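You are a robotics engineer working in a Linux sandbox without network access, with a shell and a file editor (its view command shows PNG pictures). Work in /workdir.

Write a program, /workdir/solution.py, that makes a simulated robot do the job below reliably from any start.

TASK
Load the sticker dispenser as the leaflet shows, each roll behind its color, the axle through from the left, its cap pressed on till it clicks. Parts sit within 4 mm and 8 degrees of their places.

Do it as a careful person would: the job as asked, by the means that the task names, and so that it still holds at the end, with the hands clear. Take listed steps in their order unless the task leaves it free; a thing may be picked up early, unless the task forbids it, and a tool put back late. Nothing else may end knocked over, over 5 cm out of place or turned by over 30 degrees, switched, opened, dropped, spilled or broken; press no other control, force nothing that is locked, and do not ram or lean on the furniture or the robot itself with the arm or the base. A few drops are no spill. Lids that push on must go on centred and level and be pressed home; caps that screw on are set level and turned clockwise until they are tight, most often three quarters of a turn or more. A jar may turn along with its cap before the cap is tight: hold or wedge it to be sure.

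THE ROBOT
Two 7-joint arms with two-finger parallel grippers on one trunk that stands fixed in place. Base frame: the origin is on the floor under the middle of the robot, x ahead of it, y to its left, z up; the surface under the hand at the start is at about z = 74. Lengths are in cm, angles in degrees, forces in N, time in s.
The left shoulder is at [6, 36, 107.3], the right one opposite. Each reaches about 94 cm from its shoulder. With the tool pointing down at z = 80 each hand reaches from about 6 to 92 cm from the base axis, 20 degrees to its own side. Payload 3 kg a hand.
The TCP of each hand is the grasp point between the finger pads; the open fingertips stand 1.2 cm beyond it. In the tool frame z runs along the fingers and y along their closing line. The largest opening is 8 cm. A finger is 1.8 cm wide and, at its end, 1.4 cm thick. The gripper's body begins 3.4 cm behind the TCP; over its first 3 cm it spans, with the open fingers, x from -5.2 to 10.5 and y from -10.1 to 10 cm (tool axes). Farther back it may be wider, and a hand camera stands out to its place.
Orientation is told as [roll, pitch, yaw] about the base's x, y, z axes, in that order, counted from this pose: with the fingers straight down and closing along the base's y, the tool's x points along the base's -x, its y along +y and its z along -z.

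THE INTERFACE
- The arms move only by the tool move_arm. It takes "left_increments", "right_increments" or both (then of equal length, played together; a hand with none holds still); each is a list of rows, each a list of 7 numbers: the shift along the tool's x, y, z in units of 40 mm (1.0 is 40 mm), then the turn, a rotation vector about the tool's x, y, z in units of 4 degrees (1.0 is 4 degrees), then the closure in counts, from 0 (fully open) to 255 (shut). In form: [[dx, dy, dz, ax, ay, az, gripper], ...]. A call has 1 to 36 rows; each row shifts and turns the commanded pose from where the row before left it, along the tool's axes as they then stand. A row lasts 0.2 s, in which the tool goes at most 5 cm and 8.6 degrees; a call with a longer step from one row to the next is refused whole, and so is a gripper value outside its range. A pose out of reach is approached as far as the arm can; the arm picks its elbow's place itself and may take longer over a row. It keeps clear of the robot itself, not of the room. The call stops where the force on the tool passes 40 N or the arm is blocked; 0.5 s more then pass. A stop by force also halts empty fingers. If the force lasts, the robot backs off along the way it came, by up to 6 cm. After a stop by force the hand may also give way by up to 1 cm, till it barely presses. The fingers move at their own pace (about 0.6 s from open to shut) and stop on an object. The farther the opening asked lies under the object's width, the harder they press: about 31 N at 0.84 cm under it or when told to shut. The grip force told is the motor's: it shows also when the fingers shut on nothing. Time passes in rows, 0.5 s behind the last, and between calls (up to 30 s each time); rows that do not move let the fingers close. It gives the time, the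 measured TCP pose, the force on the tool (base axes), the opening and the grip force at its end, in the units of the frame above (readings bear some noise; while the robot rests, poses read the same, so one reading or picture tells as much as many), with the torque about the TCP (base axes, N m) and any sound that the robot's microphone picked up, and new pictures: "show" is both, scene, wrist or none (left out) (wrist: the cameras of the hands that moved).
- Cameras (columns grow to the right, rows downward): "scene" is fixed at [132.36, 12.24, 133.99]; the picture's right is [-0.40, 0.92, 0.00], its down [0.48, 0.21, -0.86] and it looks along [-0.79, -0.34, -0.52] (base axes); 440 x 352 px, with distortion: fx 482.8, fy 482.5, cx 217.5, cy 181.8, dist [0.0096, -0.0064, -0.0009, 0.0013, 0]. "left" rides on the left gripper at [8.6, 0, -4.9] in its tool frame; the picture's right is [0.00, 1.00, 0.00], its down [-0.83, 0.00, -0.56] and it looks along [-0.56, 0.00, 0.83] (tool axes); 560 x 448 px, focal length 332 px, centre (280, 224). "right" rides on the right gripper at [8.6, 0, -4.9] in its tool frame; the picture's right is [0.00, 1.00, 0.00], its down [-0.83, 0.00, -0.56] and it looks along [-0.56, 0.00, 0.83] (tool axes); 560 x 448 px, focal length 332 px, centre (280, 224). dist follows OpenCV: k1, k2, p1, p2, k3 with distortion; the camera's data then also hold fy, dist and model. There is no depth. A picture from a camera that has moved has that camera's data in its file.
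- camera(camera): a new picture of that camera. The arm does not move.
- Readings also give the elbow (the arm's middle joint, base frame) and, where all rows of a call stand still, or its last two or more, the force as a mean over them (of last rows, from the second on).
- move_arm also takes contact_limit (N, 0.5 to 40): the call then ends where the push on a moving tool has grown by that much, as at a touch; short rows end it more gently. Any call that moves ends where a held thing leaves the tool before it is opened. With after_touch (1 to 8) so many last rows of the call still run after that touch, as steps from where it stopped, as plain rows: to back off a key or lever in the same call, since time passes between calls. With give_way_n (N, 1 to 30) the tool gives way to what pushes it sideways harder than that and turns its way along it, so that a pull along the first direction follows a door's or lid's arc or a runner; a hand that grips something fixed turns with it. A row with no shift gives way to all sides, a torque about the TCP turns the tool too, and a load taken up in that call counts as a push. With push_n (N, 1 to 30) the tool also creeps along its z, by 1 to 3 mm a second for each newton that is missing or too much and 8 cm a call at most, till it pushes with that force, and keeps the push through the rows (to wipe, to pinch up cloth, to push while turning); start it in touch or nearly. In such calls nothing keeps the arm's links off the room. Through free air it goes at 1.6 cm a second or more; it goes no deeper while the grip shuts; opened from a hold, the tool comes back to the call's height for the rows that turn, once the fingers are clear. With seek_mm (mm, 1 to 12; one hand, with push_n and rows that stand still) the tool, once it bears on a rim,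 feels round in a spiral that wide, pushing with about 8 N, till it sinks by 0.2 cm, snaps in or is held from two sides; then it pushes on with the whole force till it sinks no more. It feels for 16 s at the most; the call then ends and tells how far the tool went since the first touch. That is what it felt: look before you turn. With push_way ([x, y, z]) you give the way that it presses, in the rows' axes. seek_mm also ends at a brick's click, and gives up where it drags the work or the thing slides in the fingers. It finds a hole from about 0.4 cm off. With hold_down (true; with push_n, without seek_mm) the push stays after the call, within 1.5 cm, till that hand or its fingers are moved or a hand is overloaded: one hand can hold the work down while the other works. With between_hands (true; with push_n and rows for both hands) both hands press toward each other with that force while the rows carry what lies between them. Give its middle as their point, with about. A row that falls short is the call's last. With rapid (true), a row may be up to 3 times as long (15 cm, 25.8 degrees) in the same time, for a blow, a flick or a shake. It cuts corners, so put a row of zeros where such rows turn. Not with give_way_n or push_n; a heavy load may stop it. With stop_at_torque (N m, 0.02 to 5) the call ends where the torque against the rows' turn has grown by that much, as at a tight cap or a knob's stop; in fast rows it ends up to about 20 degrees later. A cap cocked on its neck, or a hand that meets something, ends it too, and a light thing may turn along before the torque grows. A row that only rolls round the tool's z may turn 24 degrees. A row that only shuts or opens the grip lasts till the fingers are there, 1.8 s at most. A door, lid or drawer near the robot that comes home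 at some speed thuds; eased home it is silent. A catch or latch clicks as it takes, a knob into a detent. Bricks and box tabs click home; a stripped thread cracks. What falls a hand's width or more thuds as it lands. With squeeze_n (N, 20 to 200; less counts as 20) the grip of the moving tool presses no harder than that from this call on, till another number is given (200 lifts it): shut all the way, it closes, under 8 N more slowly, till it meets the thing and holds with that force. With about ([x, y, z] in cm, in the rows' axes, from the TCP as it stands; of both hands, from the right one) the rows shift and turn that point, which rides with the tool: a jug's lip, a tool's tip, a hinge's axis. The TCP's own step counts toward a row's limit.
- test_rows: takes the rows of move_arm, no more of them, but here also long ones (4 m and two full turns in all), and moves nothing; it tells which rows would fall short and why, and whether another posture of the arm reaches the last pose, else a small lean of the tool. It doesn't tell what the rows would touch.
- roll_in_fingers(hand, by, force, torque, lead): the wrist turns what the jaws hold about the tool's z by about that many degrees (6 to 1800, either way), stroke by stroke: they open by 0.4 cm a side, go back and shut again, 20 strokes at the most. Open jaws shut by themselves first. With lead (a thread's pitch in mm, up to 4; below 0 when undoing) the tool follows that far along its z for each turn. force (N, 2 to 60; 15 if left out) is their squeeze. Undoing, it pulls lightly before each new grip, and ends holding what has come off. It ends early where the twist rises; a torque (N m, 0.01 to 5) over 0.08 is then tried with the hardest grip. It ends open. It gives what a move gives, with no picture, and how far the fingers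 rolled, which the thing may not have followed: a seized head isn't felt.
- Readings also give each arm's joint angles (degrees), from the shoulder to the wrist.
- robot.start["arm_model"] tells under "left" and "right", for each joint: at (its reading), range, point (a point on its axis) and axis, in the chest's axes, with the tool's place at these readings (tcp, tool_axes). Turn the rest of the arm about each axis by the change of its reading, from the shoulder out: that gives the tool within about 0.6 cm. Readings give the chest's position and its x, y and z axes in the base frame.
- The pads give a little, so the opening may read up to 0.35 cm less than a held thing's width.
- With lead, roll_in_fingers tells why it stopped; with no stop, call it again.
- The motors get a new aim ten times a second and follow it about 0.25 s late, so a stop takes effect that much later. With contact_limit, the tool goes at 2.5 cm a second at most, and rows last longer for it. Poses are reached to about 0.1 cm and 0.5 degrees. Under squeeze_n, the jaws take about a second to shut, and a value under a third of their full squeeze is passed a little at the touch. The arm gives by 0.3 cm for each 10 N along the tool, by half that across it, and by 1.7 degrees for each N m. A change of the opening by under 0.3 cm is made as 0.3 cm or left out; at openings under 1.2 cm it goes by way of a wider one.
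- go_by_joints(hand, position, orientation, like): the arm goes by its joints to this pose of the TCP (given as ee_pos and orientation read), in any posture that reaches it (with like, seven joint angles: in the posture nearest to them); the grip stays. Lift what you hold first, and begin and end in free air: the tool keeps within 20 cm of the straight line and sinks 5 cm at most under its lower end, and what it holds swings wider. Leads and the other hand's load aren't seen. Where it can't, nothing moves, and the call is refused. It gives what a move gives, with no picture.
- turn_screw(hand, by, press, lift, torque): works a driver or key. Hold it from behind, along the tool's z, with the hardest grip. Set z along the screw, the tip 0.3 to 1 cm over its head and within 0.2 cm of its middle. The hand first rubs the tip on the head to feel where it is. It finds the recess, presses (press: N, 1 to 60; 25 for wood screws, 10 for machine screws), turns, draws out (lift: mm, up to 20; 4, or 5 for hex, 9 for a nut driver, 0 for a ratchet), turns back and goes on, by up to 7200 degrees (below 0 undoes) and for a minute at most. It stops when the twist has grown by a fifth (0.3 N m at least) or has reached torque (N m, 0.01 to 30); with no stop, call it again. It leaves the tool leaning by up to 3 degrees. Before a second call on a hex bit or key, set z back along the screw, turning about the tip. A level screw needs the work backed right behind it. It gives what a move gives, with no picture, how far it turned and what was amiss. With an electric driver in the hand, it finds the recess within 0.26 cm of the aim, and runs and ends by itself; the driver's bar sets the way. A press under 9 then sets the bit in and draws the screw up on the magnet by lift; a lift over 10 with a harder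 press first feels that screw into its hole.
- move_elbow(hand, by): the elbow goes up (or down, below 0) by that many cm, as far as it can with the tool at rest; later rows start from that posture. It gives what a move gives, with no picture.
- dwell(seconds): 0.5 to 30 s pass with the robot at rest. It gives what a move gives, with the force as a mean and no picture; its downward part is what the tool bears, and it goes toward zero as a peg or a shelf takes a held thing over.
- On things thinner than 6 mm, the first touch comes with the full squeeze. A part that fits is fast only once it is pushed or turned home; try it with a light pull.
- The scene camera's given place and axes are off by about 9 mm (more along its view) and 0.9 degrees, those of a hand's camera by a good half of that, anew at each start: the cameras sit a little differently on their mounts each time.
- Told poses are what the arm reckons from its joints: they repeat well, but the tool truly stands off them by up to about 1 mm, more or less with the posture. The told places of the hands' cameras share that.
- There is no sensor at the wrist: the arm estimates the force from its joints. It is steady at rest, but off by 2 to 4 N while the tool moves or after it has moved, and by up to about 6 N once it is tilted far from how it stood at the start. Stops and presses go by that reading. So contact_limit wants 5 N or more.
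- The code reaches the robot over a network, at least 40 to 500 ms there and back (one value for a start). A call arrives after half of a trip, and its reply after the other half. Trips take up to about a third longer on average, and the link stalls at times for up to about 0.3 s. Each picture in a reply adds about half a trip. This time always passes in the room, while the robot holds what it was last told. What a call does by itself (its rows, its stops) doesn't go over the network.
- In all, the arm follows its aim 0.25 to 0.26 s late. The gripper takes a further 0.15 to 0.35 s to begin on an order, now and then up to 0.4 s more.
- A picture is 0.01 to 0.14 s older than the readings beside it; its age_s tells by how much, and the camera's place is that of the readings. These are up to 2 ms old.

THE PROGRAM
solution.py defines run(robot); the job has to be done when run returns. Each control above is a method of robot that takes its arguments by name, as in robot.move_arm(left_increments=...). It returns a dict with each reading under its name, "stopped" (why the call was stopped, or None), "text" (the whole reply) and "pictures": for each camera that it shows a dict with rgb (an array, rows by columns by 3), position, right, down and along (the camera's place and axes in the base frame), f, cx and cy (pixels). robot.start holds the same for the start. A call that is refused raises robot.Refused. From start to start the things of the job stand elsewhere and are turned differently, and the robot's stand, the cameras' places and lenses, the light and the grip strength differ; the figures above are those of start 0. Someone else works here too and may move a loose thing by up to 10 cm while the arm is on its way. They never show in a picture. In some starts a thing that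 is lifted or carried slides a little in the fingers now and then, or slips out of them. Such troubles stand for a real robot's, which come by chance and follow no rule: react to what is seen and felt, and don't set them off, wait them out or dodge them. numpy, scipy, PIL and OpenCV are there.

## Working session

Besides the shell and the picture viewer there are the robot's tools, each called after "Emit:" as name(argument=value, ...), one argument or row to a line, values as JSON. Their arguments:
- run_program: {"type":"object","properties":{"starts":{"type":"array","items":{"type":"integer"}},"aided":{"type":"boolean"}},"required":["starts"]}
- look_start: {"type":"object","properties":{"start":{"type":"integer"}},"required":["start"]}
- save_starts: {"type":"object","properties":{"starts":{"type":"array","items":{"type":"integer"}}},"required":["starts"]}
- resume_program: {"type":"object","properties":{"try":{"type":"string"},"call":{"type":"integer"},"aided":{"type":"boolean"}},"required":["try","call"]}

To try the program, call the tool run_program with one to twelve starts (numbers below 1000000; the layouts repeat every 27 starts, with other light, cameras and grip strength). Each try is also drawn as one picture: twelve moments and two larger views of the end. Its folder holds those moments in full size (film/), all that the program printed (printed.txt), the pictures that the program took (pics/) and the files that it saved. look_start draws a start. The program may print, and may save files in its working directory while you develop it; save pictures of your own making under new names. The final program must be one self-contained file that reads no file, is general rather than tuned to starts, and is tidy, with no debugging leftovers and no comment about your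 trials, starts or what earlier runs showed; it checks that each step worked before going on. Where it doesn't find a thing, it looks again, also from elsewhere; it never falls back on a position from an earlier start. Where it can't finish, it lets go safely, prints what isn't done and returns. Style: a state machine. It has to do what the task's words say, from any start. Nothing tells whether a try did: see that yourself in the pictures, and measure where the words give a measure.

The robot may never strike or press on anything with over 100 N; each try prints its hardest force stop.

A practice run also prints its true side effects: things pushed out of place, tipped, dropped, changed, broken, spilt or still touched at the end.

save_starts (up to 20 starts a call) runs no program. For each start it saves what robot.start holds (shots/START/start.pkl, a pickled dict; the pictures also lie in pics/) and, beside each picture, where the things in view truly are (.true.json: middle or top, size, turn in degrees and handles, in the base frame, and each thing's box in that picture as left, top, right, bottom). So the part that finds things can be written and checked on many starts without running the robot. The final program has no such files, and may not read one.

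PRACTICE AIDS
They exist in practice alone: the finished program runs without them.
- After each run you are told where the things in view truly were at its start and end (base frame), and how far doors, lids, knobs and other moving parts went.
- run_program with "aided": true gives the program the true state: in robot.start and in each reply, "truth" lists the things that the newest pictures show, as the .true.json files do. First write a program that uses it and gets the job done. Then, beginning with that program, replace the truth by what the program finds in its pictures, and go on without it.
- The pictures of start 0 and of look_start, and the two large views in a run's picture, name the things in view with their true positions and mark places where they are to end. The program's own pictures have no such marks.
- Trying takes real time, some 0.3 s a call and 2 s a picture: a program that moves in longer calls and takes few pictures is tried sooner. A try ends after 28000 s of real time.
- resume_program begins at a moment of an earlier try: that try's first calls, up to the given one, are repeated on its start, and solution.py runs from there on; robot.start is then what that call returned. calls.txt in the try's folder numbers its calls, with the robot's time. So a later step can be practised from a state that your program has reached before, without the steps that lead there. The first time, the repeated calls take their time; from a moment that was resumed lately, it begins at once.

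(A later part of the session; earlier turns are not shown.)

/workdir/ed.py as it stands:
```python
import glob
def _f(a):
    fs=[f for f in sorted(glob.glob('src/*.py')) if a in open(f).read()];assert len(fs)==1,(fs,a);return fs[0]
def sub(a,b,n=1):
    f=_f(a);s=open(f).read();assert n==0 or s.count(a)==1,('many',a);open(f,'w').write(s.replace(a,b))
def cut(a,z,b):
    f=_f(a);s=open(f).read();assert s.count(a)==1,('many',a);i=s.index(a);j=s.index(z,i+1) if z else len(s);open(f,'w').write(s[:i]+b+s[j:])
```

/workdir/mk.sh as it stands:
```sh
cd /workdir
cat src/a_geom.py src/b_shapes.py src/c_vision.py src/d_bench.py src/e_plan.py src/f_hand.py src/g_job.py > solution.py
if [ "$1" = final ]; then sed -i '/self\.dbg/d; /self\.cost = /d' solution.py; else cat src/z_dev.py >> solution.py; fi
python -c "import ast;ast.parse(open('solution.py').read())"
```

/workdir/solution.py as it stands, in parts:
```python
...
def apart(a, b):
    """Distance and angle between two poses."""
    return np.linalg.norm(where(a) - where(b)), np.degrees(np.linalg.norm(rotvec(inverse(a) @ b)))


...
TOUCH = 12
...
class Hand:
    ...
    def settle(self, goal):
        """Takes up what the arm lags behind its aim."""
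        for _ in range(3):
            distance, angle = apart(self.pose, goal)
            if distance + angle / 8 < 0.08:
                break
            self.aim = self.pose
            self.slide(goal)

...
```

```bash
cd /workdir && cat src/c_vision.py
```

```text
MOUNT = shift(8.6, 0, -4.9) @ turn(Y, -34.26) @ turn(Z, 90)
# Colours as log(red / green), log(blue / green) and log(green), counted from the table's: middle and spread.
TINTS = {"table": ((0, 0, 0), (0.03, 0.05, 0.4)), "black": ((-0.07, 0.17, -1.4), (0.08, 0.12, 0.55)),
         "blue": ((-0.21, 0.38, -0.9), (0.08, 0.12, 0.45)), "pale": ((-0.08, 0.17, 0.1), (0.06, 0.07, 0.5)),
         "metal": ((-0.07, 0.16, -0.1), (0.06, 0.09, 0.5)),
         "grey": ((-0.02, 0.08, -0.3), (0.05, 0.08, 0.25)), "green": ((-0.7, -0.45, -0.5), (0.35, 0.35, 1)),
         "red": ((0.8, 0.1, -0.9), (0.4, 0.25, 1)), "yellow": ((0.03, -1.0, 0), (0.12, 0.45, 1)),
         "dark": ((0, 0.1, -1.5), (0.3, 0.3, 0.6))}
DIRECTIONS = 8


def pad_shape(gap):
    """The two fingers at an opening, with the edges of their dark pads that the hand's camera sees."""
    shape = Shape(0.12)
    for side in (1, -1):
        for a, b in (((0.6, 0.25, 1.027), (0.6, 0.8, 1.027)), ((0.9, 0.892, -0.55), (0.9, 0.869, 0.8)),
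                     ((0.85, 0.768, -0.728), (-0.65, 0.761, -0.728)), ((-0.72, 0.25, -0.758), (-0.72, 0.7, -0.758))):
            shape.line(*((np.array([a, b]) + [0, gap / 2, 0]) * [1, side, 1]))
        shape.patch("dark", (0.7, -0.5), side * (gap / 2 + np.array([0.1, 0.6])), (-0.55, 0.75))
    return shape


def finger_blocks(gap):
    return sum((block(span(0.9), (side * gap / 2, side * (gap / 2 + 1.37)), (-0.75, 1.15))
                + block(span(1.0), (side * (gap / 2 + 0.8), side * (gap / 2 + 2.5)), (-3.6, -0.9))
                for side in (-1, 1)), Solids())


class Body:
    """A pose to be fitted: on the table, or riding with a hand's tool. It strays from home by about slack."""

    def __init__(self, shape, pose, slack, hand=None):
        self.shape, self.pose, self.home, self.slack, self.hand = shape, pose, pose, slack, hand
        self.support = 0.0

    def placed(self, view, poses=None):
        poses = self.pose if poses is None else poses
        return view.tool @ poses if self.hand else poses

    def strayed(self):
        return np.r_[where(self.pose) - where(self.home), rotvec(self.pose @ inverse(self.home))]

    def slope(self, view, points, pull):
        """How the edge points move across their edges in the picture as this pose shifts and turns."""
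        axes = view.tool[:3, :3] if self.hand else AXES
        return np.c_[pull @ axes, np.cross(points - where(self.placed(view)), pull) @ axes]

    def nudge(self, change):
        self.pose = twist(where(self.pose) + change[:3], change[3:]) @ attitude(self.pose)


class View:
    """A picture of a hand's camera."""

    def __init__(self, hand, picture, gap):
        told = shift(*picture["position"])
        told[:3, :3] = Rotation.from_matrix(np.c_[picture["right"], picture["down"], picture["along"]]).as_matrix()
        self.hand, self.tool, self.gap = hand, told @ inverse(MOUNT), gap
        self.focal, self.centre = picture["f"], np.array([picture["cx"], picture["cy"]]) - 0.5
        self.rgb = picture["rgb"].astype(np.float32) / 255
        self.size = np.array(self.rgb.shape[1::-1])
        self.whole = np.pad(np.ones(self.size[::-1] - 12, np.uint8), 6)
        root = np.sqrt(self.rgb + 0.01)
        light = root @ np.float32([0.3, 0.55, 0.15])
        channels = np.dstack([light, 0.7 * (root[..., 0] - root[..., 1]), 0.7 * (light - root[..., 2])])
        self.image = cv2.GaussianBlur(channels, (0, 0), 0.6)
        logs = np.log(cv2.blur(self.rgb, (3, 3)) + 0.02)
        self.colours = np.dstack([logs[..., 0] - logs[..., 1], logs[..., 2] - logs[..., 1], logs[..., 1]])
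        self.glare = (logs.max(-1) > 0) & (logs.min(-1) > -0.5)

    @property
    def camera(self):
        return self.hand.mount.placed(self)

    def project(self, points):
        x, y, z = coordinates(inverse(self.camera), points)
        scale = self.focal / np.maximum(z, 1e-3)
        return np.stack([x * scale + self.centre[0], y * scale + self.centre[1]], -1)

    def past_fingers(self):
        mask = self.whole.copy()
        fingers = finger_blocks(self.gap).at(self.tool)
        for corners in carry(fingers.poses, grid(*[span(1)] * 3) * (fingers.halves[:, None] + 0.05)):
            cv2.fillConvexPoly(mask, cv2.convexHull(self.project(corners).astype(np.int32)), 0)
        return mask

    def shows(self, pixels, shape=None):
        """Which pixels lie inside the picture and, unless the shape is the pads', clear of the fingers."""
        return self.read(self.whole if shape is PADS else self.past_fingers, pixels) > 0

    def read(self, layers, pixels):
        columns, rows = (np.clip(pixels[..., k] + 0.5, 0, self.size[k] - 1).astype(int) for k in (0, 1))
        return layers[rows, columns]

    def tinted(self, tint):
        """How well each pixel goes with a colour, from 0 to 1. Where there is glare, it may look washed out."""
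        if " or " in tint:
            return np.maximum(*map(self.tinted, tint.split(" or ")))
        middle, spread = np.array(TINTS[tint])
        off = cv2.transform(self.colours, np.c_[np.diag(1 / spread), -(self.hand.table_colour + middle) / spread])
        off[self.glare] -= np.clip(off[self.glare], (-0.1, 0, 0) / spread, (0, 0.15, 0) / spread)
        return np.exp(cv2.transform(off ** 2, np.full((1, 3), -0.5)))

    def lines(self):
        """For each pixel and direction, how plainly an edge across that direction runs nearby."""
        dx, dy = (cv2.Sobel(self.image, -1, *order, scale=1 / 8) for order in ((1, 0), (0, 1)))
        power = (dx ** 2 + dy ** 2).sum(-1) + 1e-9
        layers = []
        for angle in np.arange(DIRECTIONS, dtype=np.float32) * np.pi / DIRECTIONS:
            share = ((dx * np.cos(angle) + dy * np.sin(angle)) ** 2).sum(-1) / power
            layer = cv2.blur(share ** 8 * power / (power + 0.012 ** 2), (3, 3))
            layers.append(cv2.GaussianBlur(cv2.dilate(layer, np.ones((3, 3))), (0, 0), 1.5))
        return np.dstack(layers) - 0.7 * np.mean(layers, 0)[..., None]

    def discount(self, known, level):
        """Lets the lines count for little where known solids hide the table at its level."""
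        pixels = grid(*(np.arange(2, size, 4) for size in self.size[::-1]))[:, ::-1]
        rays, eye = np.insert((pixels - self.centre) / self.focal, 2, 1, 1) @ self.camera[:3, :3].T, where(self.camera)
        ground = eye + rays * (level - eye[2]) / np.minimum(rays[:, 2:], -0.1)
        bare = cv2.erode(np.float32(~known.hide(ground, eye)).reshape(self.size[::-1] // 4), np.ones((3, 3)))
        self.lines = self.lines * (0.3 + 0.7 * cv2.resize(bare, self.size))[..., None]

    def edges(self, shape, poses, screens, every=1):
        """A shape's edge points, their pixels, the directions across the edges, and which are in sight."""
        eye = where(inverse(poses) @ self.camera)
        local, tangents = shape.edges(eye, every)
        points = carry(poses, local)
        pixels = self.project(points)
        along = self.project(carry(poses, local + 0.01 * tangents)) - pixels
        middle = points.reshape(-1, 3).mean(0)
        screens = screens.around(middle, where(self.camera), np.linalg.norm(points - middle, axis=-1).max())
        seen = self.shows(pixels, shape) & ~shape.solids.hide(local, eye) & ~screens.hide(points, where(self.camera))
        return points, pixels, unit(along[..., ::-1] * [1, -1]), seen

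    def nearest_edges(self, pixels, normals, reach):
        """How far along each normal the picture has an edge, and how plain that edge is (0 to 1)."""
        steps = np.arange(-reach - 1, reach + 1.01, 0.5)
        profile = 0
        for aside in (-1.5, -0.5, 0.5, 1.5):
            at = (pixels + aside * normals[:, ::-1] * [1, -1])[:, None] + steps[:, None] * normals[:, None]
            profile += cv2.remap(self.image, at.astype(np.float32), None, cv2.INTER_CUBIC,
                                 borderMode=cv2.BORDER_REPLICATE) / 4
        slope, steps = np.linalg.norm(profile[:, 2:] - profile[:, :-2], axis=2), steps[2:-2]
        before, here, after = slope[:, :-2], slope[:, 1:-1], slope[:, 2:]
        merit = ((here > before) & (here >= after) & (here > 0.008)) * np.sqrt(np.minimum(here, 0.1))
        merit = merit * np.exp(-0.5 * (steps / (0.6 * reach)) ** 2)
        best = np.arange(len(merit)), merit.argmax(1)
        offsets = steps[best[1]] + (before - after)[best] / (4 * np.minimum((before - 2 * here + after)[best], -1e-9))
        found = merit[best] > 0
        return np.where(found, offsets, 0), found * np.minimum(here[best] / 0.04, 1)


def fit(sightings, free, reaches=(6, 4, 3, 2, 2, 1.5)):
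    """Moves the free bodies till the edges of each sighting (view, body, screens) lie on those in its picture."""
    for body in free:
        body.support = 0.0
    for reach in reaches:
        slopes, offsets, weights, owners = [], [], [], []
        for view, body, screens in sightings:
            points, pixels, normals, seen = view.edges(body.shape, body.placed(view), screens)
            if seen.sum() < 4:
                continue
            points, pixels, normals = points[seen], pixels[seen], normals[seen]
            offset, weight = view.nearest_edges(pixels, normals, reach)
            pull = np.stack([((view.project(points + 1e-4 * axis) - pixels) * normals).sum(1) / 1e-4
                             for axis in AXES], 1)
            slopes.append(np.hstack([((other is body) - (other is view.hand.mount)) * other.slope(view, points, pull)
                                     for other in free]))
            offsets.append(offset)
            weights.append(weight)
            owners += [body] * len(offset)
        if not slopes:
            return
        slope, offset, weight = map(np.concatenate, (slopes, offsets, weights))
        firmness = np.concatenate([np.r_[body.slack[:3], np.radians(body.slack[3:])] for body in free]) ** -2
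        strayed = np.concatenate([body.strayed() for body in free])
        miss = offset
        for _ in range(5):
            trust = weight / (1 + (miss / (0.3 * reach)) ** 2)
            change = np.linalg.solve(slope.T * trust @ slope + np.diag(firmness),
                                     slope.T @ (trust * offset) - firmness * strayed)
            miss = offset - slope @ change
        for body, part in zip(free, change.reshape(-1, 6)):
            body.nudge(part)
    for body in set(owners):
        own = np.array([owner is body for owner in owners])
        hits = np.minimum(2 * weight, 1) * np.exp(-(1.5 * miss / reach) ** 2)
        body.support = hits[own].sum() / (own.sum() + 0.15 * len(body.shape.points))


def colour_marks(body, poses, views, screens=Solids()):
    """For each pose, how well the pictures show the body's colours where they should be."""
    marks, back = [], inverse(poses)
    eyes = [where(back @ (view.hand.mount.pose if body.hand else view.camera)) for view in views]
    for tint, spots in body.shape.patches:
        if tint == "table" and body.hand:
            continue
        total, count, points = 0.1 * len(spots), 0.3 * len(spots), carry(poses, spots)
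        for view, eye in zip(views, eyes):
            placed = carry(view.tool, points) if body.hand else points
            pixels = view.project(placed)
            shown = view.shows(pixels, body.shape) & ~screens.hide(placed, where(view.camera))
            shown &= ~body.shape.cover.hide(np.broadcast_to(spots, points.shape), eye)
            total = total + (view.read(view.tinted(tint), pixels) * shown).sum(-1)
            count = count + shown.sum(-1)
        marks.append(np.log(total / count))
    return np.exp(np.mean(marks, 0))


def edge_marks(body, poses, views, blur=0):
    """For each pose, how well the pictures show the body's edges where they should be, give or take blur pixels."""
    total, count = 0, 0
    for view in views:
        lines = cv2.GaussianBlur(view.lines, (0, 0), blur) * np.hypot(1, blur / 3) if blur else view.lines
        _, pixels, normals, seen = view.edges(body.shape, body.placed(view, poses), Solids(),
                                              1 + len(body.shape.points) // (25 if blur else 150))
        direction = np.rint(np.arctan2(normals[..., 1], normals[..., 0]) / np.pi * DIRECTIONS).astype(int)
        marks = np.take_along_axis(view.read(lines, pixels), direction[..., None] % DIRECTIONS, -1)[..., 0]
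        total, count = total + (marks * seen).sum(-1), count + seen.sum(-1)
    return total / (count + 0.15 * seen.shape[-1])


def ranked(body, poses, views, blur=0):
    """The likeliest of many poses, the best first."""
    batches = np.array_split(poses, 1 + len(poses) // 5000)
    colour = np.concatenate([colour_marks(body, batch, views) for batch in batches])
    likely = np.argsort(-colour)[:800]
    return poses[likely[np.argsort(-edge_marks(body, poses[likely], views, blur) - 0.5 * colour[likely])]]


def best_of(body, poses, views, screens, tries=3, reaches=(6, 4, 3, 2, 2, 1.5)):
    """Gives the body the best of the first few unlike poses, fitted to the edges. Returns a mark from 0 to 1."""
    results = []
    while len(poses) and len(results) < tries:
        body.pose = body.home = poses[0]
        fit([(view, body, screens) for view in views], [body], reaches)
        results.append((body.support * np.sqrt(colour_marks(body, body.pose, views, screens)), body.pose, body.home))
        spots = carry(poses, np.vstack([spots for _, spots in body.shape.patches]))
        unlike = np.linalg.norm(spots[:, :, None] - spots[0], axis=-1).min(-1).max(-1)
        poses = poses[unlike > 0.3 + body.shape.radius / 8]
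    mark, body.pose, body.home = max(results, key=FIRST)
    return mark


def resting_poses(shape, rest, spots, views, screens, step):
    """Poses worth a closer look for a shape that rests on the table at one of the spots."""
    places = spots + where(rest)
    total, count = 0, 0.3
    for view in views:
        pixels = view.project(places)
        seen = view.shows(pixels) & ~screens.hide(places, where(view.camera))
        total = total + seen * view.read(cv2.dilate(view.tinted(shape.patches[0][0]), np.ones((7, 7))), pixels)
        count = count + seen
    marks = total / count * (screens.distance(places) > 0.8)
    likely = np.argsort(-marks)[:np.clip((marks > 0.6 * marks.max()).sum(), 1, 1500)]
    count = int(2 * np.pi * shape.radius / step)
    return (shift(*spots[likely].T)[:, None] @ turn(Z, np.arange(count) * 360 / count) @ rest).reshape(-1, 4, 4)


def tumbled_poses(body, spots, views, obstacles):
    """Poses worth a closer look for a body that leans anyhow over one of the spots: random ones, shaken to fit."""
    dice, points = np.random.default_rng(0), body.shape.outline
    points = points[::len(points) // 14]

    def marks(poses, blur):
        room = obstacles.distance(carry(poses, points)).min(-1)
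        result, able = np.full(len(poses), -1.0), abs(room) < 0.6 + blur / 10
        result[able] = edge_marks(body, poses[able], views, blur) + 0.25 * colour_marks(body, poses[able], views)
        return result

    count = 60000
    poses = twist(dice.choice(spots, count) + np.outer(dice.uniform(0, 11, count), Z),
                  Rotation.from_quat(dice.normal(size=(count, 4))).as_rotvec())
    best = marks(poses, 9)
    for kept, blur in ((600, 7), (300, 5), (150, 4), (100, 3), (80, 2), (60, 1.5), (60, 1)):
        shakes = dice.normal(size=(2, kept * 30, 3)) * blur / 9 * np.tile(np.linspace(0, 1, 30), kept)[:, None] ** 0.5
        poses = np.repeat(poses[np.argsort(-best)[:kept]], 30, 0) @ twist(shakes[0], shakes[1] / body.shape.radius)
        best = marks(poses, blur).reshape(kept, 30)
        poses, best = poses[30 * np.arange(kept) + best.argmax(1)], best.max(1)
    return poses[np.argsort(-best)]


def bores_shown(shape, pose, views, screens):
    """How plainly the pictures show a shape's dark holes; below 0 where they show that there are none."""
    total = 0
    for view, (mouth, *spots) in itertools.product(views, shape.bores):
        points, facing = carry(pose, np.vstack(spots)), -unit(where(inverse(pose @ mouth) @ view.camera))[0]
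        pixels = view.project(points)
        if facing > 0.3 and (view.shows(pixels) & ~screens.hide(points, where(view.camera))).all():
            hole, face = map(np.median, np.split(view.read(view.colours, pixels)[:, 2], [len(spots[0])]))
            total += face - hole - 0.3
    return total


PADS = pad_shape(8)
```

```bash
cd /workdir && cat src/d_bench.py
```

```text
# How far a fit may shift and turn a thing.
ON_TABLE = (1, 1, 0.002, 0.005, 0.005, 10)
UPRIGHT = (1, 1, 0.5, 0.15, 0.15, 10)
ANYHOW = (1, 1, 1, 10, 10, 10)
IN_PLACE = (0.2, 0.2, 0.15, 1, 1, 1)
IN_FINGERS = (0.5, 0.04, 0.5, 0.4, 8, 0.4)
# The marks by which a thing counts as seen: where it should be, where it may be, and anywhere.
FOUND, SURE, BEYOND_DOUBT = 0.17, 0.25, 0.39
# The table's given height, and by how much pictures may deceive about it: rounded edges make things look lower.
LEVEL, LEVEL_DOUBT = 74.0, (-0.3, 0.1)
TRUNK = (block((-40, 18), span(50), (0, 76)) + block((-40, 5), span(10), (0, 150))
         + Solids(shift(6, span(36), 60) @ ALONG_Z, [(55, 8, 8)] * 2, [True] * 2))
UNDER = (-LEVEL - 1, 0.6)
LEAFLET_GROUND = block(span(22), (0, 20), UNDER)
HALF_TURN = turn(Z, [0, 180])
SPINS = turn(X, np.arange(0, 360, 15))

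# A tool pose in a part's axes, the width that the fingers find there, the opening with which they come,
# and the offsets from that pose which they make good as they close.
Grasp = collections.namedtuple("Grasp", "pose width opening cost offsets", defaults=[0, shift([0])])
# How a part is put at a site: its seat there, the offsets from the seat by which it comes, the opening to let go.
Placing = collections.namedtuple("Placing", "grasps seat way play backing", defaults=[None])
# How the other hand takes the thrust meanwhile: ways of its tool in the dispenser's axes, and its opening.
Backing = collections.namedtuple("Backing", "ways opening")


def pointing(x, y, z, yaw=0, tilt=0):
    """A tool pose. At yaw 0 its camera is on the -x side; tilt swings the fingers toward the camera's side."""
    return shift(x, y, z) @ turn(Z, yaw) @ turn(Y, tilt) @ FINGERS_DOWN


def fingertips(tilt):
    """How far the fingertips reach below the TCP."""
    return 1.21 * np.cos(np.radians(tilt)) + 0.9 * abs(np.sin(np.radians(tilt)))


def way(*offsets):
    return shift(*np.transpose(offsets))


class Thing(Body):
    """Something on the bench.

    rests: how it may stand on the table, first the way that it is laid out. first_look: its shape as it is lit there.
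    """

    def __init__(self, name, shape, rests=(shift(),)):
        super().__init__(shape, None, ON_TABLE)
        self.name, self.rests, self.first_look = name, rests, shape


class Part(Thing):
    """A thing to be put in its place.

    likeness: the turns that leave it as it is. lookalikes: those that only move its holes. fitting: how it is put in.
    turnings: how it is laid down anew where it lies wrong for that, the last step first.
    holds: further grasps, good only for getting it out to free ground.
    doubt: the distance and angle by which a picture of it in the fingers may deceive; None if it tells nothing.
    proof: the mark by which a picture shows that it is in its place.
    """

    def __init__(self, name, shape, rests, likeness, fitting, turnings=(), holds=(), doubt=None, lookalikes=shift(),
                 proof=0.21):
        super().__init__(name, shape, rests)
        self.likeness, self.lookalikes = likeness.reshape(-1, 4, 4), lookalikes.reshape(-1, 4, 4)
        self.fitting, self.turnings, self.holds = fitting, turnings, holds
        self.doubt, self.proof, self.seated = doubt, proof, False

    def is_at(self, poses):
        return any(within(alike, pose, 0.6, 8) for alike in self.pose @ self.likeness for pose in poses)


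def backing_at(x, opening):
    """The fingertips come down outside of a point on the axle's line and move in against it."""
    tools = [pointing(0, 0, -0.3, yaw, tilt) @ shift(-0.9 if yaw else 0.9, 0, -1.15)
             for yaw, tilt in ((0, -30), (0, -15), (180, 20), (0, -2), (180, 3), (180, 40))]
    point = shift(x, AXLE_Y, AXLE_Z) @ turn(Z, 180 * (x > 0))
    return Backing(np.array([point @ way((-1.5, 0, 9), (-1.5, 0, 0), (0, 0, 0)) @ tool for tool in tools]), opening)


def laying(grasps, rest, play, lean=0, gap=0.1):
    """A part is set down on the table, leaning by so much from the rest into which it then drops."""
    return Placing(grasps, rest, way((0, 0, 7), (0, 0, gap)) @ turn(Y, lean), play)


# Tool poses in the frame's axes that pinch one of its walls.
BY_WALL = pointing(*grid(span(WALL_X - 0.25), [AXLE_Y], [5.6], span(90), steps(40, 20)).T)


def frame_part():
    by_cradle = [Grasp(pointing(0, AXLE_Y, 2.68, yaw, tilt), 4.86, 6.4, abs(tilt) / 10)
                 for yaw in (0, 180) for tilt in (0, -10, 10)]
    by_ribs = [Grasp(pointing(0, AXLE_Y, 3.0, yaw, tilt), 5.04, 5.7, 1 + abs(tilt) / 10)
               for yaw in (-90, 90) for tilt in (0, -8, 8)]
    return Part("frame", frame_shape(), [shift()], shift(),
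                Placing(by_cradle + by_ribs, shift(), way((0, 0, 11), (0, 0, 0)), 5.9))


def plate_part(name, x):
    upright = [Grasp(pointing(0, 0, 2.5, yaw, tilt), 7.0, 8, abs(tilt - 5) / 20)
               for yaw in (0, 180) for tilt in (5, -10, 20, 32)]
    flat = [Grasp(pointing(fingertips(90 - abs(tilt)) - 0.2, 0, z, yaw, tilt), 7.0, 8, cost)
            for z, yaw, tilt, cost in ((2.5, 180, -46, 0), (1.1, 0, 69, 1))]
    holds = [Grasp(turn(X, spin) @ shift(0, 0, z) @ turn(Y, tilt) @ pointing(0, 0, out), width, 8, width - 7 + z / 3)
             for spin, width in ((0, 7), (90, 7.4), (180, 7), (270, 7.4))
             for z, tilt, out in ((0, 0, 2.5), (0, 25, 2.2), (0, 50, 1.7), (0, 70, 1.35), (0, 90, 1), (2.6, 90, 1))]
    holds += [Grasp(turn(X, spin) @ pointing(0, 0, 3.3, 90), 0.4, 2.5, 1) for spin in range(0, 360, 30)]
    rests = [shift(0, 0, 4.3), shift(0, 0, 3.7), shift(0, 0, 0.2) @ ALONG_Z]
    part = Part(name, plate_shape("grey or pale"), rests, HALF_TURN,
                Placing(upright, shift(x, AXLE_Y, 4.9), way((0, 0, 9), (0, 0, 2.3), (0, 0, 0)), 7.9),
                [laying(flat, rests[1], 8)], holds, (0.5, 6), SPINS[::6], 0.3)
    part.first_look = plate_shape("grey")
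    return part


def roll_part(tint):
    on_edge = [Grasp(pointing(0, 0, 0.65, yaw), 5.55, 7.2, 0, shift(0, 0, [0, 0.25])) for yaw in (0, 180)]
    flat = [Grasp(pointing(0.75, 0, 0, 0, 65), 5.55, 7.2)]
    holds = [Grasp(turn(Y, tilt) @ pointing(0, 0, 0.7), 5.55, 6.6) for tilt in range(0, 181, 18)]
    holds += [Grasp(pointing(0, 0, 2.4, 90), 2.5, 3.6, 0.5)]
    rests = [shift(0, 0, 3.7), shift(0, 0, 2.8), shift(0, 0, 1.25) @ ALONG_Z]
    return Part(tint + " roll", roll_shape(tint), rests, HALF_TURN[:, None] @ SPINS,
                Placing(on_edge, shift(BAYS[tint], AXLE_Y, 4.35), way((0, 0, 8), (0, 0, 0.42)), 6.6),
                [laying(flat, rests[1], 6.8, -8, 0.3)], holds, (0.6, 20))


def axle_part():
    by_head = [Grasp(pointing(-7.05, 0, 0.03, yaw, tilt), 2.15, 3.8, cost, shift(0, 0, [0, 0.35]))
               for yaw, tilt, cost in ((180, 9, 0), (180, 18, 0.3), (180, 1, 0.5), (0, 0, 1))]
    holds = [Grasp(pointing(x, 0, 0.6, yaw, tilt), 1.0, 2.8, abs(x + 2) / 8)
             for x in (-4.5, -2, 1, 4) for yaw in (0, 180) for tilt in (0, -25, 25, 50)]
    return Part("axle", axle_shape(), [shift(0, 0, 2.28), shift(0, 0, 0.8) @ turn(Y, 2.7)], SPINS,
                Placing(by_head, shift(-0.22, AXLE_Y, AXLE_Z),
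                        way((0, 0, 10), (-15.5, 0, 7), (-15.5, 0, 0), (0, 0, 0)), 3.4, backing_at(WALL_X + 0.1, 3)),
                holds=holds)


def cap_part():
    lying = [Grasp(pointing(0.55, 0, 0.55, yaw, tilt), 2.15, 3.8, cost)
             for yaw, tilt, cost in ((180, -15, 0), (0, 15, 0), (180, -2, 0.3), (0, 2, 0.3))]
    holds = [Grasp(turn(Z, yaw) @ turn(Y, tilt) @ pointing(0, 0, 0.7), 2.15, 3.2, 0, turn(Z, [0, -25, 25]))
             for yaw in (0, 180) for tilt in range(-90, 91, 30)]
    holds += [Grasp(pointing(0, 0, 0.9, yaw), 2.0, 3.2, 0.3) for yaw in (-90, 90)]
    rests = [shift(0, 0, 1) @ ALONG_Z, shift(0, 0, 1.1)]
    return Part("cap", cap_shape(), rests, SPINS,
                Placing(lying, shift(WALL_X + 1, AXLE_Y, AXLE_Z), way((2.5, 0, 7), (2.5, 0, 0), (0, 0, 0)), 3.4,
                        backing_at(-7.8, 0)),
                [laying([Grasp(end @ pointing(0.7, 0, 0, 0, 68), 2.15, 4)], rests[1] @ end, 3, -24, 0.55)
                 for end in HALF_TURN], holds, lookalikes=HALF_TURN)


def bar_part():
    """The bar comes in from the front, where it does not hide the pins from the camera.

    If it lies with its holes to the sides, it is stood on end, and from there taken by its other faces.
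    """
    lying = [Grasp(turn(Z, yaw) @ pointing(x, 0, 1.25, 0, tilt), 1.35, 3.4, cost)
             for yaw in (0, 180) for x, tilt, cost in ((0, 0, 0), (4, 10, 1), (4, 22, 1.2))]
    holds = [Grasp(turn(X, spin) @ pointing(x, 0, 0.9, 0, tilt), 1.35, 3, abs(x) / 8)
             for spin in (0, 90) for x in steps(5, 2.5) for tilt in (0, -25, 25, 50)]
    rests = [shift(0, 0, 0.7), shift(0, 0, 6.6) @ ALONG_Z]
    return Part("guide bar", bar_shape(), rests, HALF_TURN[:, None] @ turn(X, [0, 180]),
                Placing(lying, shift(0, PIN_Y, 3.3), way((0, -4.5, 8), (0, 0, 2.1), (0, 0, 1.0)), 1.75),
                [laying([Grasp(turn(X, spin) @ pointing(4.8, 0, 0.85, 180, -20), 1.35, 4)], rest, 4)
                 for spin, rest in zip((0, 90), rests)], holds, (0.35, 3), turn(X, [0, 90]), 0.33)


class Bench:
    """What is known of the table and the things on it."""

    def __init__(self):
        self.level = LEVEL
        self.frame, self.leaflet = frame_part(), Thing("leaflet", leaflet_shape())
        self.plates = [plate_part("left plate", -SLOT_X), plate_part("right plate", SLOT_X)]
        self.rolls = [roll_part(tint) for tint in BAYS]
        self.axle, self.cap, self.bar = axle_part(), cap_part(), bar_part()
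        self.parts = [*self.plates, *self.rolls, self.axle, self.cap, self.bar]
        self.in_order = [self.frame, *self.parts]
        self.things = [self.frame, self.leaflet, *self.rolls, *self.plates, self.axle, self.cap, self.bar]
        self.clear()

    def clear(self):
        self.holders = self.bounds = self.margins = Solids()
        for thing in self.things:
            thing.pose = None

    def seat(self, part):
        """From now on the part belongs to the frame."""
        self.frame.shape.take_in(part.shape.solids.at(part.fitting.seat))
        part.seated, part.pose = True, None

    def solids(self, *left_out):
        return sum((thing.shape.solids.at(thing.pose) for thing in self.things
                    if thing.pose is not None and not thing.hand and thing not in left_out), self.holders)

    def obstacles(self, *left_out):
        return self.solids(*left_out) + self.bounds + TRUNK + block(span(200), span(200), (0, self.level - 0.15))

    def on_table(self, middle, yaw):
        return shift(middle[0], middle[1], self.level) @ turn(Z, yaw)

    def ground(self, step, middle=(65, -5), reach=50):
        """Points of the table within reach of the middle."""
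        spots = grid(steps(reach, step), steps(reach, step), [0]) + [middle[0], middle[1], self.level]
        return spots[self.margins.distance(spots) > 0]

    def find(self, thing, views):
        """Looks in the pictures for a thing as it is laid out. Tells whether it is there."""
        step, screens = 1.0 if thing is self.leaflet else 0.6, self.solids(thing)
        body, spots = Body(thing.first_look, None, UPRIGHT), self.ground(step)
        if self.leaflet.pose is not None:
            spots = spots[LEAFLET_GROUND.at(self.leaflet.pose).distance(spots) > 3]
        poses = resting_poses(body.shape, thing.rests[0], spots, views, screens, step)
        thing.mark = best_of(body, ranked(body, poses, views), views, screens, tries=6)
        thing.pose = thing.home = body.pose if thing.mark >= FOUND else None
        return thing.pose is not None

    def locate(self, part, views, last, spots):
        """Gives a part the pose, the last one or any over the spots, that the pictures speak for. Returns its mark."""
        screens = self.solids(part)
        supports = screens + block(span(200), span(200), (0, self.level))
        for view in views:
            view.discount(screens + self.margins, self.level)

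        def guess(poses, slack, tries, weight=1.0):
            part.slack = slack
            mark = best_of(part, poses, views, screens, tries, (8, 6, 4, 3, 2, 2, 1.5))
            core = carry(part.pose, part.shape.patches[0][1])
            free = np.median(screens.distance(core)) > 0.15 and self.margins.distance(core * [1, 1, 0]).max() > 0
            afloat = slack is ANYHOW and supports.distance(carry(part.pose, part.shape.outline)).min() > 0.8
            return mark * weight * (free and not afloat or slack is IN_PLACE), part.pose

        guesses = [guess(tumbled_poses(part, spots, views, supports), ANYHOW, 8), guess(last[None], ANYHOW, 1)]
        guesses += [guess(ranked(part, resting_poses(part.shape, rest, spots, views, screens, 0.6), views),
                          ON_TABLE, 4, 1.1) for rest in part.rests]
        guesses += [guess(pose[None], ANYHOW, 1) for _, pose in guesses[2:]]
        if part is self.frame:
            guesses.append(guess(self.on_table(where(last), heading(last))[None], ON_TABLE, 1, 1.25))
        else:
            guesses.append(guess(self.way_in(part)[::-1], IN_PLACE, 15, 1.25))
        mark, pose = max(guesses, key=FIRST)
        self.dbg = [round(g[0], 2) for g in guesses]
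        alikes = [Body(part.shape, alike, ANYHOW) for alike in pose @ part.lookalikes]
        for alike in alikes:
            fit([(view, alike, screens) for view in views], [alike], (4, 3, 2, 2, 1.5))
        self.dbg += [[round(g.support, 2) for g in alikes]]
        part.pose = self.at_rest(part, max(alikes, key=operator.attrgetter("support")).pose)
        self.is_mistaken(part, views)
        return mark

    def at_rest(self, part, pose):
        """A part's pose, set square on the table if it is nearly so."""
        for rest, alike, lookalike in itertools.product(part.rests, part.likeness, part.lookalikes):
            rest = rest @ alike @ lookalike
            resting = self.on_table(where(pose), heading(pose @ inverse(rest))) @ rest
            if within(pose, resting, 0.3, 2.5):
                return resting
        return pose

    def is_mistaken(self, part, views):
        """Whether a part has its bores on other sides than was thought; if so, that is put right."""
        poses = part.pose @ part.lookalikes
        best = np.argmax([bores_shown(part.shape, pose, views, self.solids(part)) for pose in poses])
        part.pose = poses[best]
        return best > 0

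    def refit(self, thing, poses, view, slack, reaches=(7, 5, 3, 2, 2, 2)):
        """Gives a thing the best of some poses, if the picture shows it at one of them. Tells whether it does."""
        held, screens, before, thing.slack = view.hand.load, self.solids(thing), thing.pose, slack
        if held not in (None, thing):
            screens += held.shape.solids.at(held.placed(view))
        thing.mark = best_of(thing, ranked(thing, poses, [view]), [view], screens, 2, reaches)
        if thing.mark < FOUND:
            thing.pose = before
        return thing.mark >= FOUND

    def track(self, thing, view):
        """Finds a thing anew near where it was. Tells whether it is there."""
        tries = grid(steps(0.75, 0.25), steps(0.75, 0.25), steps(6, 2) * max(1, 4 / thing.shape.radius))
        poses = shift(*(where(thing.pose) + tries * [1, 1, 0]).T) @ turn(Z, tries[:, 2]) @ attitude(thing.pose)
        return self.refit(thing, poses, view, ON_TABLE)

    def regauge(self, part, view):
        """Gives a held part a new pose if it plainly lies otherwise in the fingers than was thought.

        A part that is held by its end reaches out of the picture, which then tells too little.
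        """
        if not part.doubt or np.linalg.norm(where(part.pose)) > 3.5:
            return
        tries, before, part.slack = grid(steps(1.2, 0.12), steps(1.2, 0.12), steps(18, 2)), part.pose, IN_FINGERS
        poses = shift(tries[:, 0], 0, tries[:, 1]) @ turn(Y, tries[:, 2]) @ before
        poses = poses[np.argsort(-edge_marks(part, poses, [view], 3))]
        fits = [(best_of(part, guesses, [view], Solids(), 3, (12, 8, 6, 4, 3, 3)) - handicap, part.pose)
                for guesses, handicap in ((before[None], 0), (poses, 0.05))]
        part.mark, part.pose = max(fits, key=FIRST)
        if part.mark < SURE or within(part.pose, before, *part.doubt):
            part.pose = before

    def sits(self, part, view):
        """Whether the picture shows a part in its place, rather than caught on its way there."""
        *short, seat = self.way_in(part)
        short = np.array([pose for pose in short if not within(pose, seat, 0.7, 1)])
        askew = shift(steps(0.6, 0.2))[:, None] @ turn(Y, steps(8 * (part is self.bar), 4))
        verdicts = []
        for poses, handicap in ((short[:, None, None] @ askew, 0.03), (seat @ shift(steps(0.4, 0.2)), 0)):
            self.refit(part, poses.reshape(-1, 4, 4), view, IN_PLACE)
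            verdicts.append((part.mark - handicap, part.mark >= part.proof and part.is_at([seat])))
        return max(verdicts)[1]

    def way_in(self, part):
        """The poses through which a part passes on the last stretch to its place."""
        return self.frame.pose @ between(part.fitting.way[-2], shift(), 40) @ part.fitting.seat

    def swap_plates(self):
        """The plates are alike, so either may go in first."""
        for plate, pose in zip(self.plates, [plate.pose for plate in self.plates[::-1]]):
            plate.pose = plate.home = pose

    def in_rows(self):
        """Whether the plates, and the rolls, stand side by side as their holders keep them."""
        pairs = [*itertools.permutations(self.plates), *itertools.permutations(self.rolls, 2)]
        return all((abs(where(inverse(a.pose) @ b.pose)) < (14, 2, 1)).all() for a, b in pairs)

    def lay_out(self, views):
        """Works out the stand and the tray from the parts in them, and how far the job's share of the bench goes."""
        if where(self.plates[0].pose)[0] > where(self.plates[1].pose)[0]:
            self.swap_plates()
        stand, tray = (np.mean([where(part.pose) for part in parts], 0) for parts in (self.plates, self.rolls))
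        yaw = heading(self.plates[0].pose)
        row = self.on_table(stand, yaw + 180 * round((heading(self.leaflet.pose) - yaw) / 180))
        self.holders = (block(span(3.5), span(3.5), (0, 0.5)) + block(span(3), span(2.7), (0, 1.9))).at(row)
        for side in self.on_table(tray, yaw) @ HALF_TURN:
            self.holders += block(span(9), (0, 3.1), (-2, 0)).at(side @ shift(0, 0, 0.47) @ turn(X, 30))
        (tray_x, _, _), (_, back, _) = carry(inverse(row), np.array([tray, where(self.leaflet.pose)]))
        onward = -np.sign(tray_x)
        wall = block(span(150), (back + 20, back + 60), (-80, 150))
        self.bounds = (wall + block((21 * onward, 90 * onward), span(60), (-1, 30))).at(row)
        edge = Body(table_edge_shape(), None, UPRIGHT)
        best_of(edge, ranked(edge, row @ shift(tray_x / 2, np.arange(-45, -6, 0.2)), views), views, self.solids())
        front = where(inverse(row) @ edge.pose)[1]
        self.margins = (block(span(150), (front - 90, front), UNDER) + block(span(150), (back + 4, back + 90), UNDER)
                        + block((tray_x - 11 * onward, tray_x - 90 * onward), span(90), UNDER)
                        + block((21 * onward, 150 * onward), span(90), UNDER)).at(row)
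        self.margins += LEAFLET_GROUND.at(self.leaflet.pose)

    def add_cradle(self):
        cradle = block(span(5.5), span(1.5), (0, 0.5)) + block(span(4.5), span(1.0), (0, 1.7))
        self.holders += cradle.at(self.on_table(where(self.axle.pose), heading(self.axle.pose)))


def calibrate_on_fingers(hand, views):
    """Finds how a hand's camera really sits from where it sees the open fingers. Tells whether it does."""
    hand.table_colour = np.median(np.concatenate([view.colours[~view.glare][::9] for view in views]), 0)
    pads = Body(PADS, shift(), (0.5, 0.5, 0.5, 0.01, 0.01, 0.01), hand)
    offsets = grid(steps(1.5, 0.08), steps(1.5, 0.08), steps(2.7, 0.15)) @ MOUNT[:3, :3].T
    hand.mount.pose = MOUNT
    mark = best_of(pads, ranked(pads, shift(*offsets.T), views), views, Solids(), tries=1)
    hand.mount.pose = inverse(pads.pose) @ MOUNT
    return mark >= SURE


def calibrate(bench, views, reaches):
    """Fits the cameras' mounts, the table's height and the things found so far to all the pictures at once."""
    hands = {view.hand: Body(PADS, shift(), ON_TABLE, view.hand) for view in views}
    things = [thing for thing in bench.things if thing.pose is not None and thing is not bench.leaflet]
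    sightings = [(view, hands[view.hand], Solids()) for view in views]
    sightings += [(view, thing, bench.solids(thing)) for view in views for thing in things]
    for thing in things:
        thing.slack = UPRIGHT
    fit(sightings, [hand.mount for hand in hands] + things, reaches)
    level = np.median([where(thing.pose)[2] - where(thing.rests[0])[2] for thing in things])
    bench.level = level - np.clip(level - LEVEL, *LEVEL_DOUBT)
    for thing in things:
        yaw = heading(thing.pose @ inverse(thing.rests[0]))
        thing.pose = thing.home = bench.on_table(where(thing.pose), yaw) @ thing.rests[0]
    around = carry(bench.frame.pose, grid(steps(14, 1), steps(12, 1), [0]))
    for hand in hands:
        colours = [[hand.table_colour] * 50]
        for view in views:
            pixels = view.project(around)
            bare = view.shows(pixels) & ~bench.solids().hide(around, where(view.camera)) & (view.hand is hand)
            colours.append(view.read(view.colours, pixels[bare & ~view.read(view.glare, pixels)]))
        hand.table_colour = np.median(np.concatenate(colours), 0)
```

```bash
cd /workdir && cat > q.py <<'E'
from ed import *
sub('''        for _ in range(3):
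            distance, angle = apart(self.pose, goal)
            if distance + angle / 8 < 0.08 or np.linalg.norm(self.force) > 0.75 * TOUCH:
''','''        before = self.force
        for _ in range(3):
            distance, angle = apart(self.pose, goal)
            if distance + angle / 8 < 0.08 or np.linalg.norm(self.force - before) > TOUCH / 2:
''')
E
python q.py; sh mk.sh final; awk 'length>120' solution.py | wc -l; wc -l solution.py; python -m pyflakes solution.py 2>&1 | head; grep -n "#" solution.py | cut -c1-170; grep -n "dbg\|self.cost\|open(\|pickle\|truth" solution.py
```

```text
0
2013 solution.py
python3.13: No module named pyflakes
14:# Lengths are in cm, angles in degrees. A pose is a 4 x 4 matrix; most helpers take stacks of them.
299:# The dispenser's axes: x along the axle from the left to the right, y to the back, z up from the table.
300:# Each part's own axes are those that it has when it is in its place.
402:# Colours as log(red / green), log(blue / green) and log(green), counted from the table's: middle and spread.
700:# How far a fit may shift and turn a thing.
706:# The marks by which a thing counts as seen: where it should be, where it may be, and anywhere.
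708:# The table's given height, and by how much pictures may deceive about it: rounded edges make things look lower.
717:# A tool pose in a part's axes, the width that the fingers find there, the opening with which they come,
718:# and the offsets from that pose which they make good as they close.
720:# How a part is put at a site: its seat there, the offsets from the seat by which it comes, the opening to let go.
722:# How the other hand takes the thrust meanwhile: ways of its tool in the dispenser's axes, and its opening.
785:# Tool poses in the frame's axes that pinch one of its walls.
1086:# The dispenser's half sizes, the finer steps by which its site is sought, and how far off it may come to stand.
1568:# For each hand: where its camera stands, the point of the table that it looks at, and its yaw.
1571:# Where a part is tried when it catches: two offsets across its way, and the angle by which its leading end is raised.
1611:    # Moving about and looking.
1702:    # The states.
```

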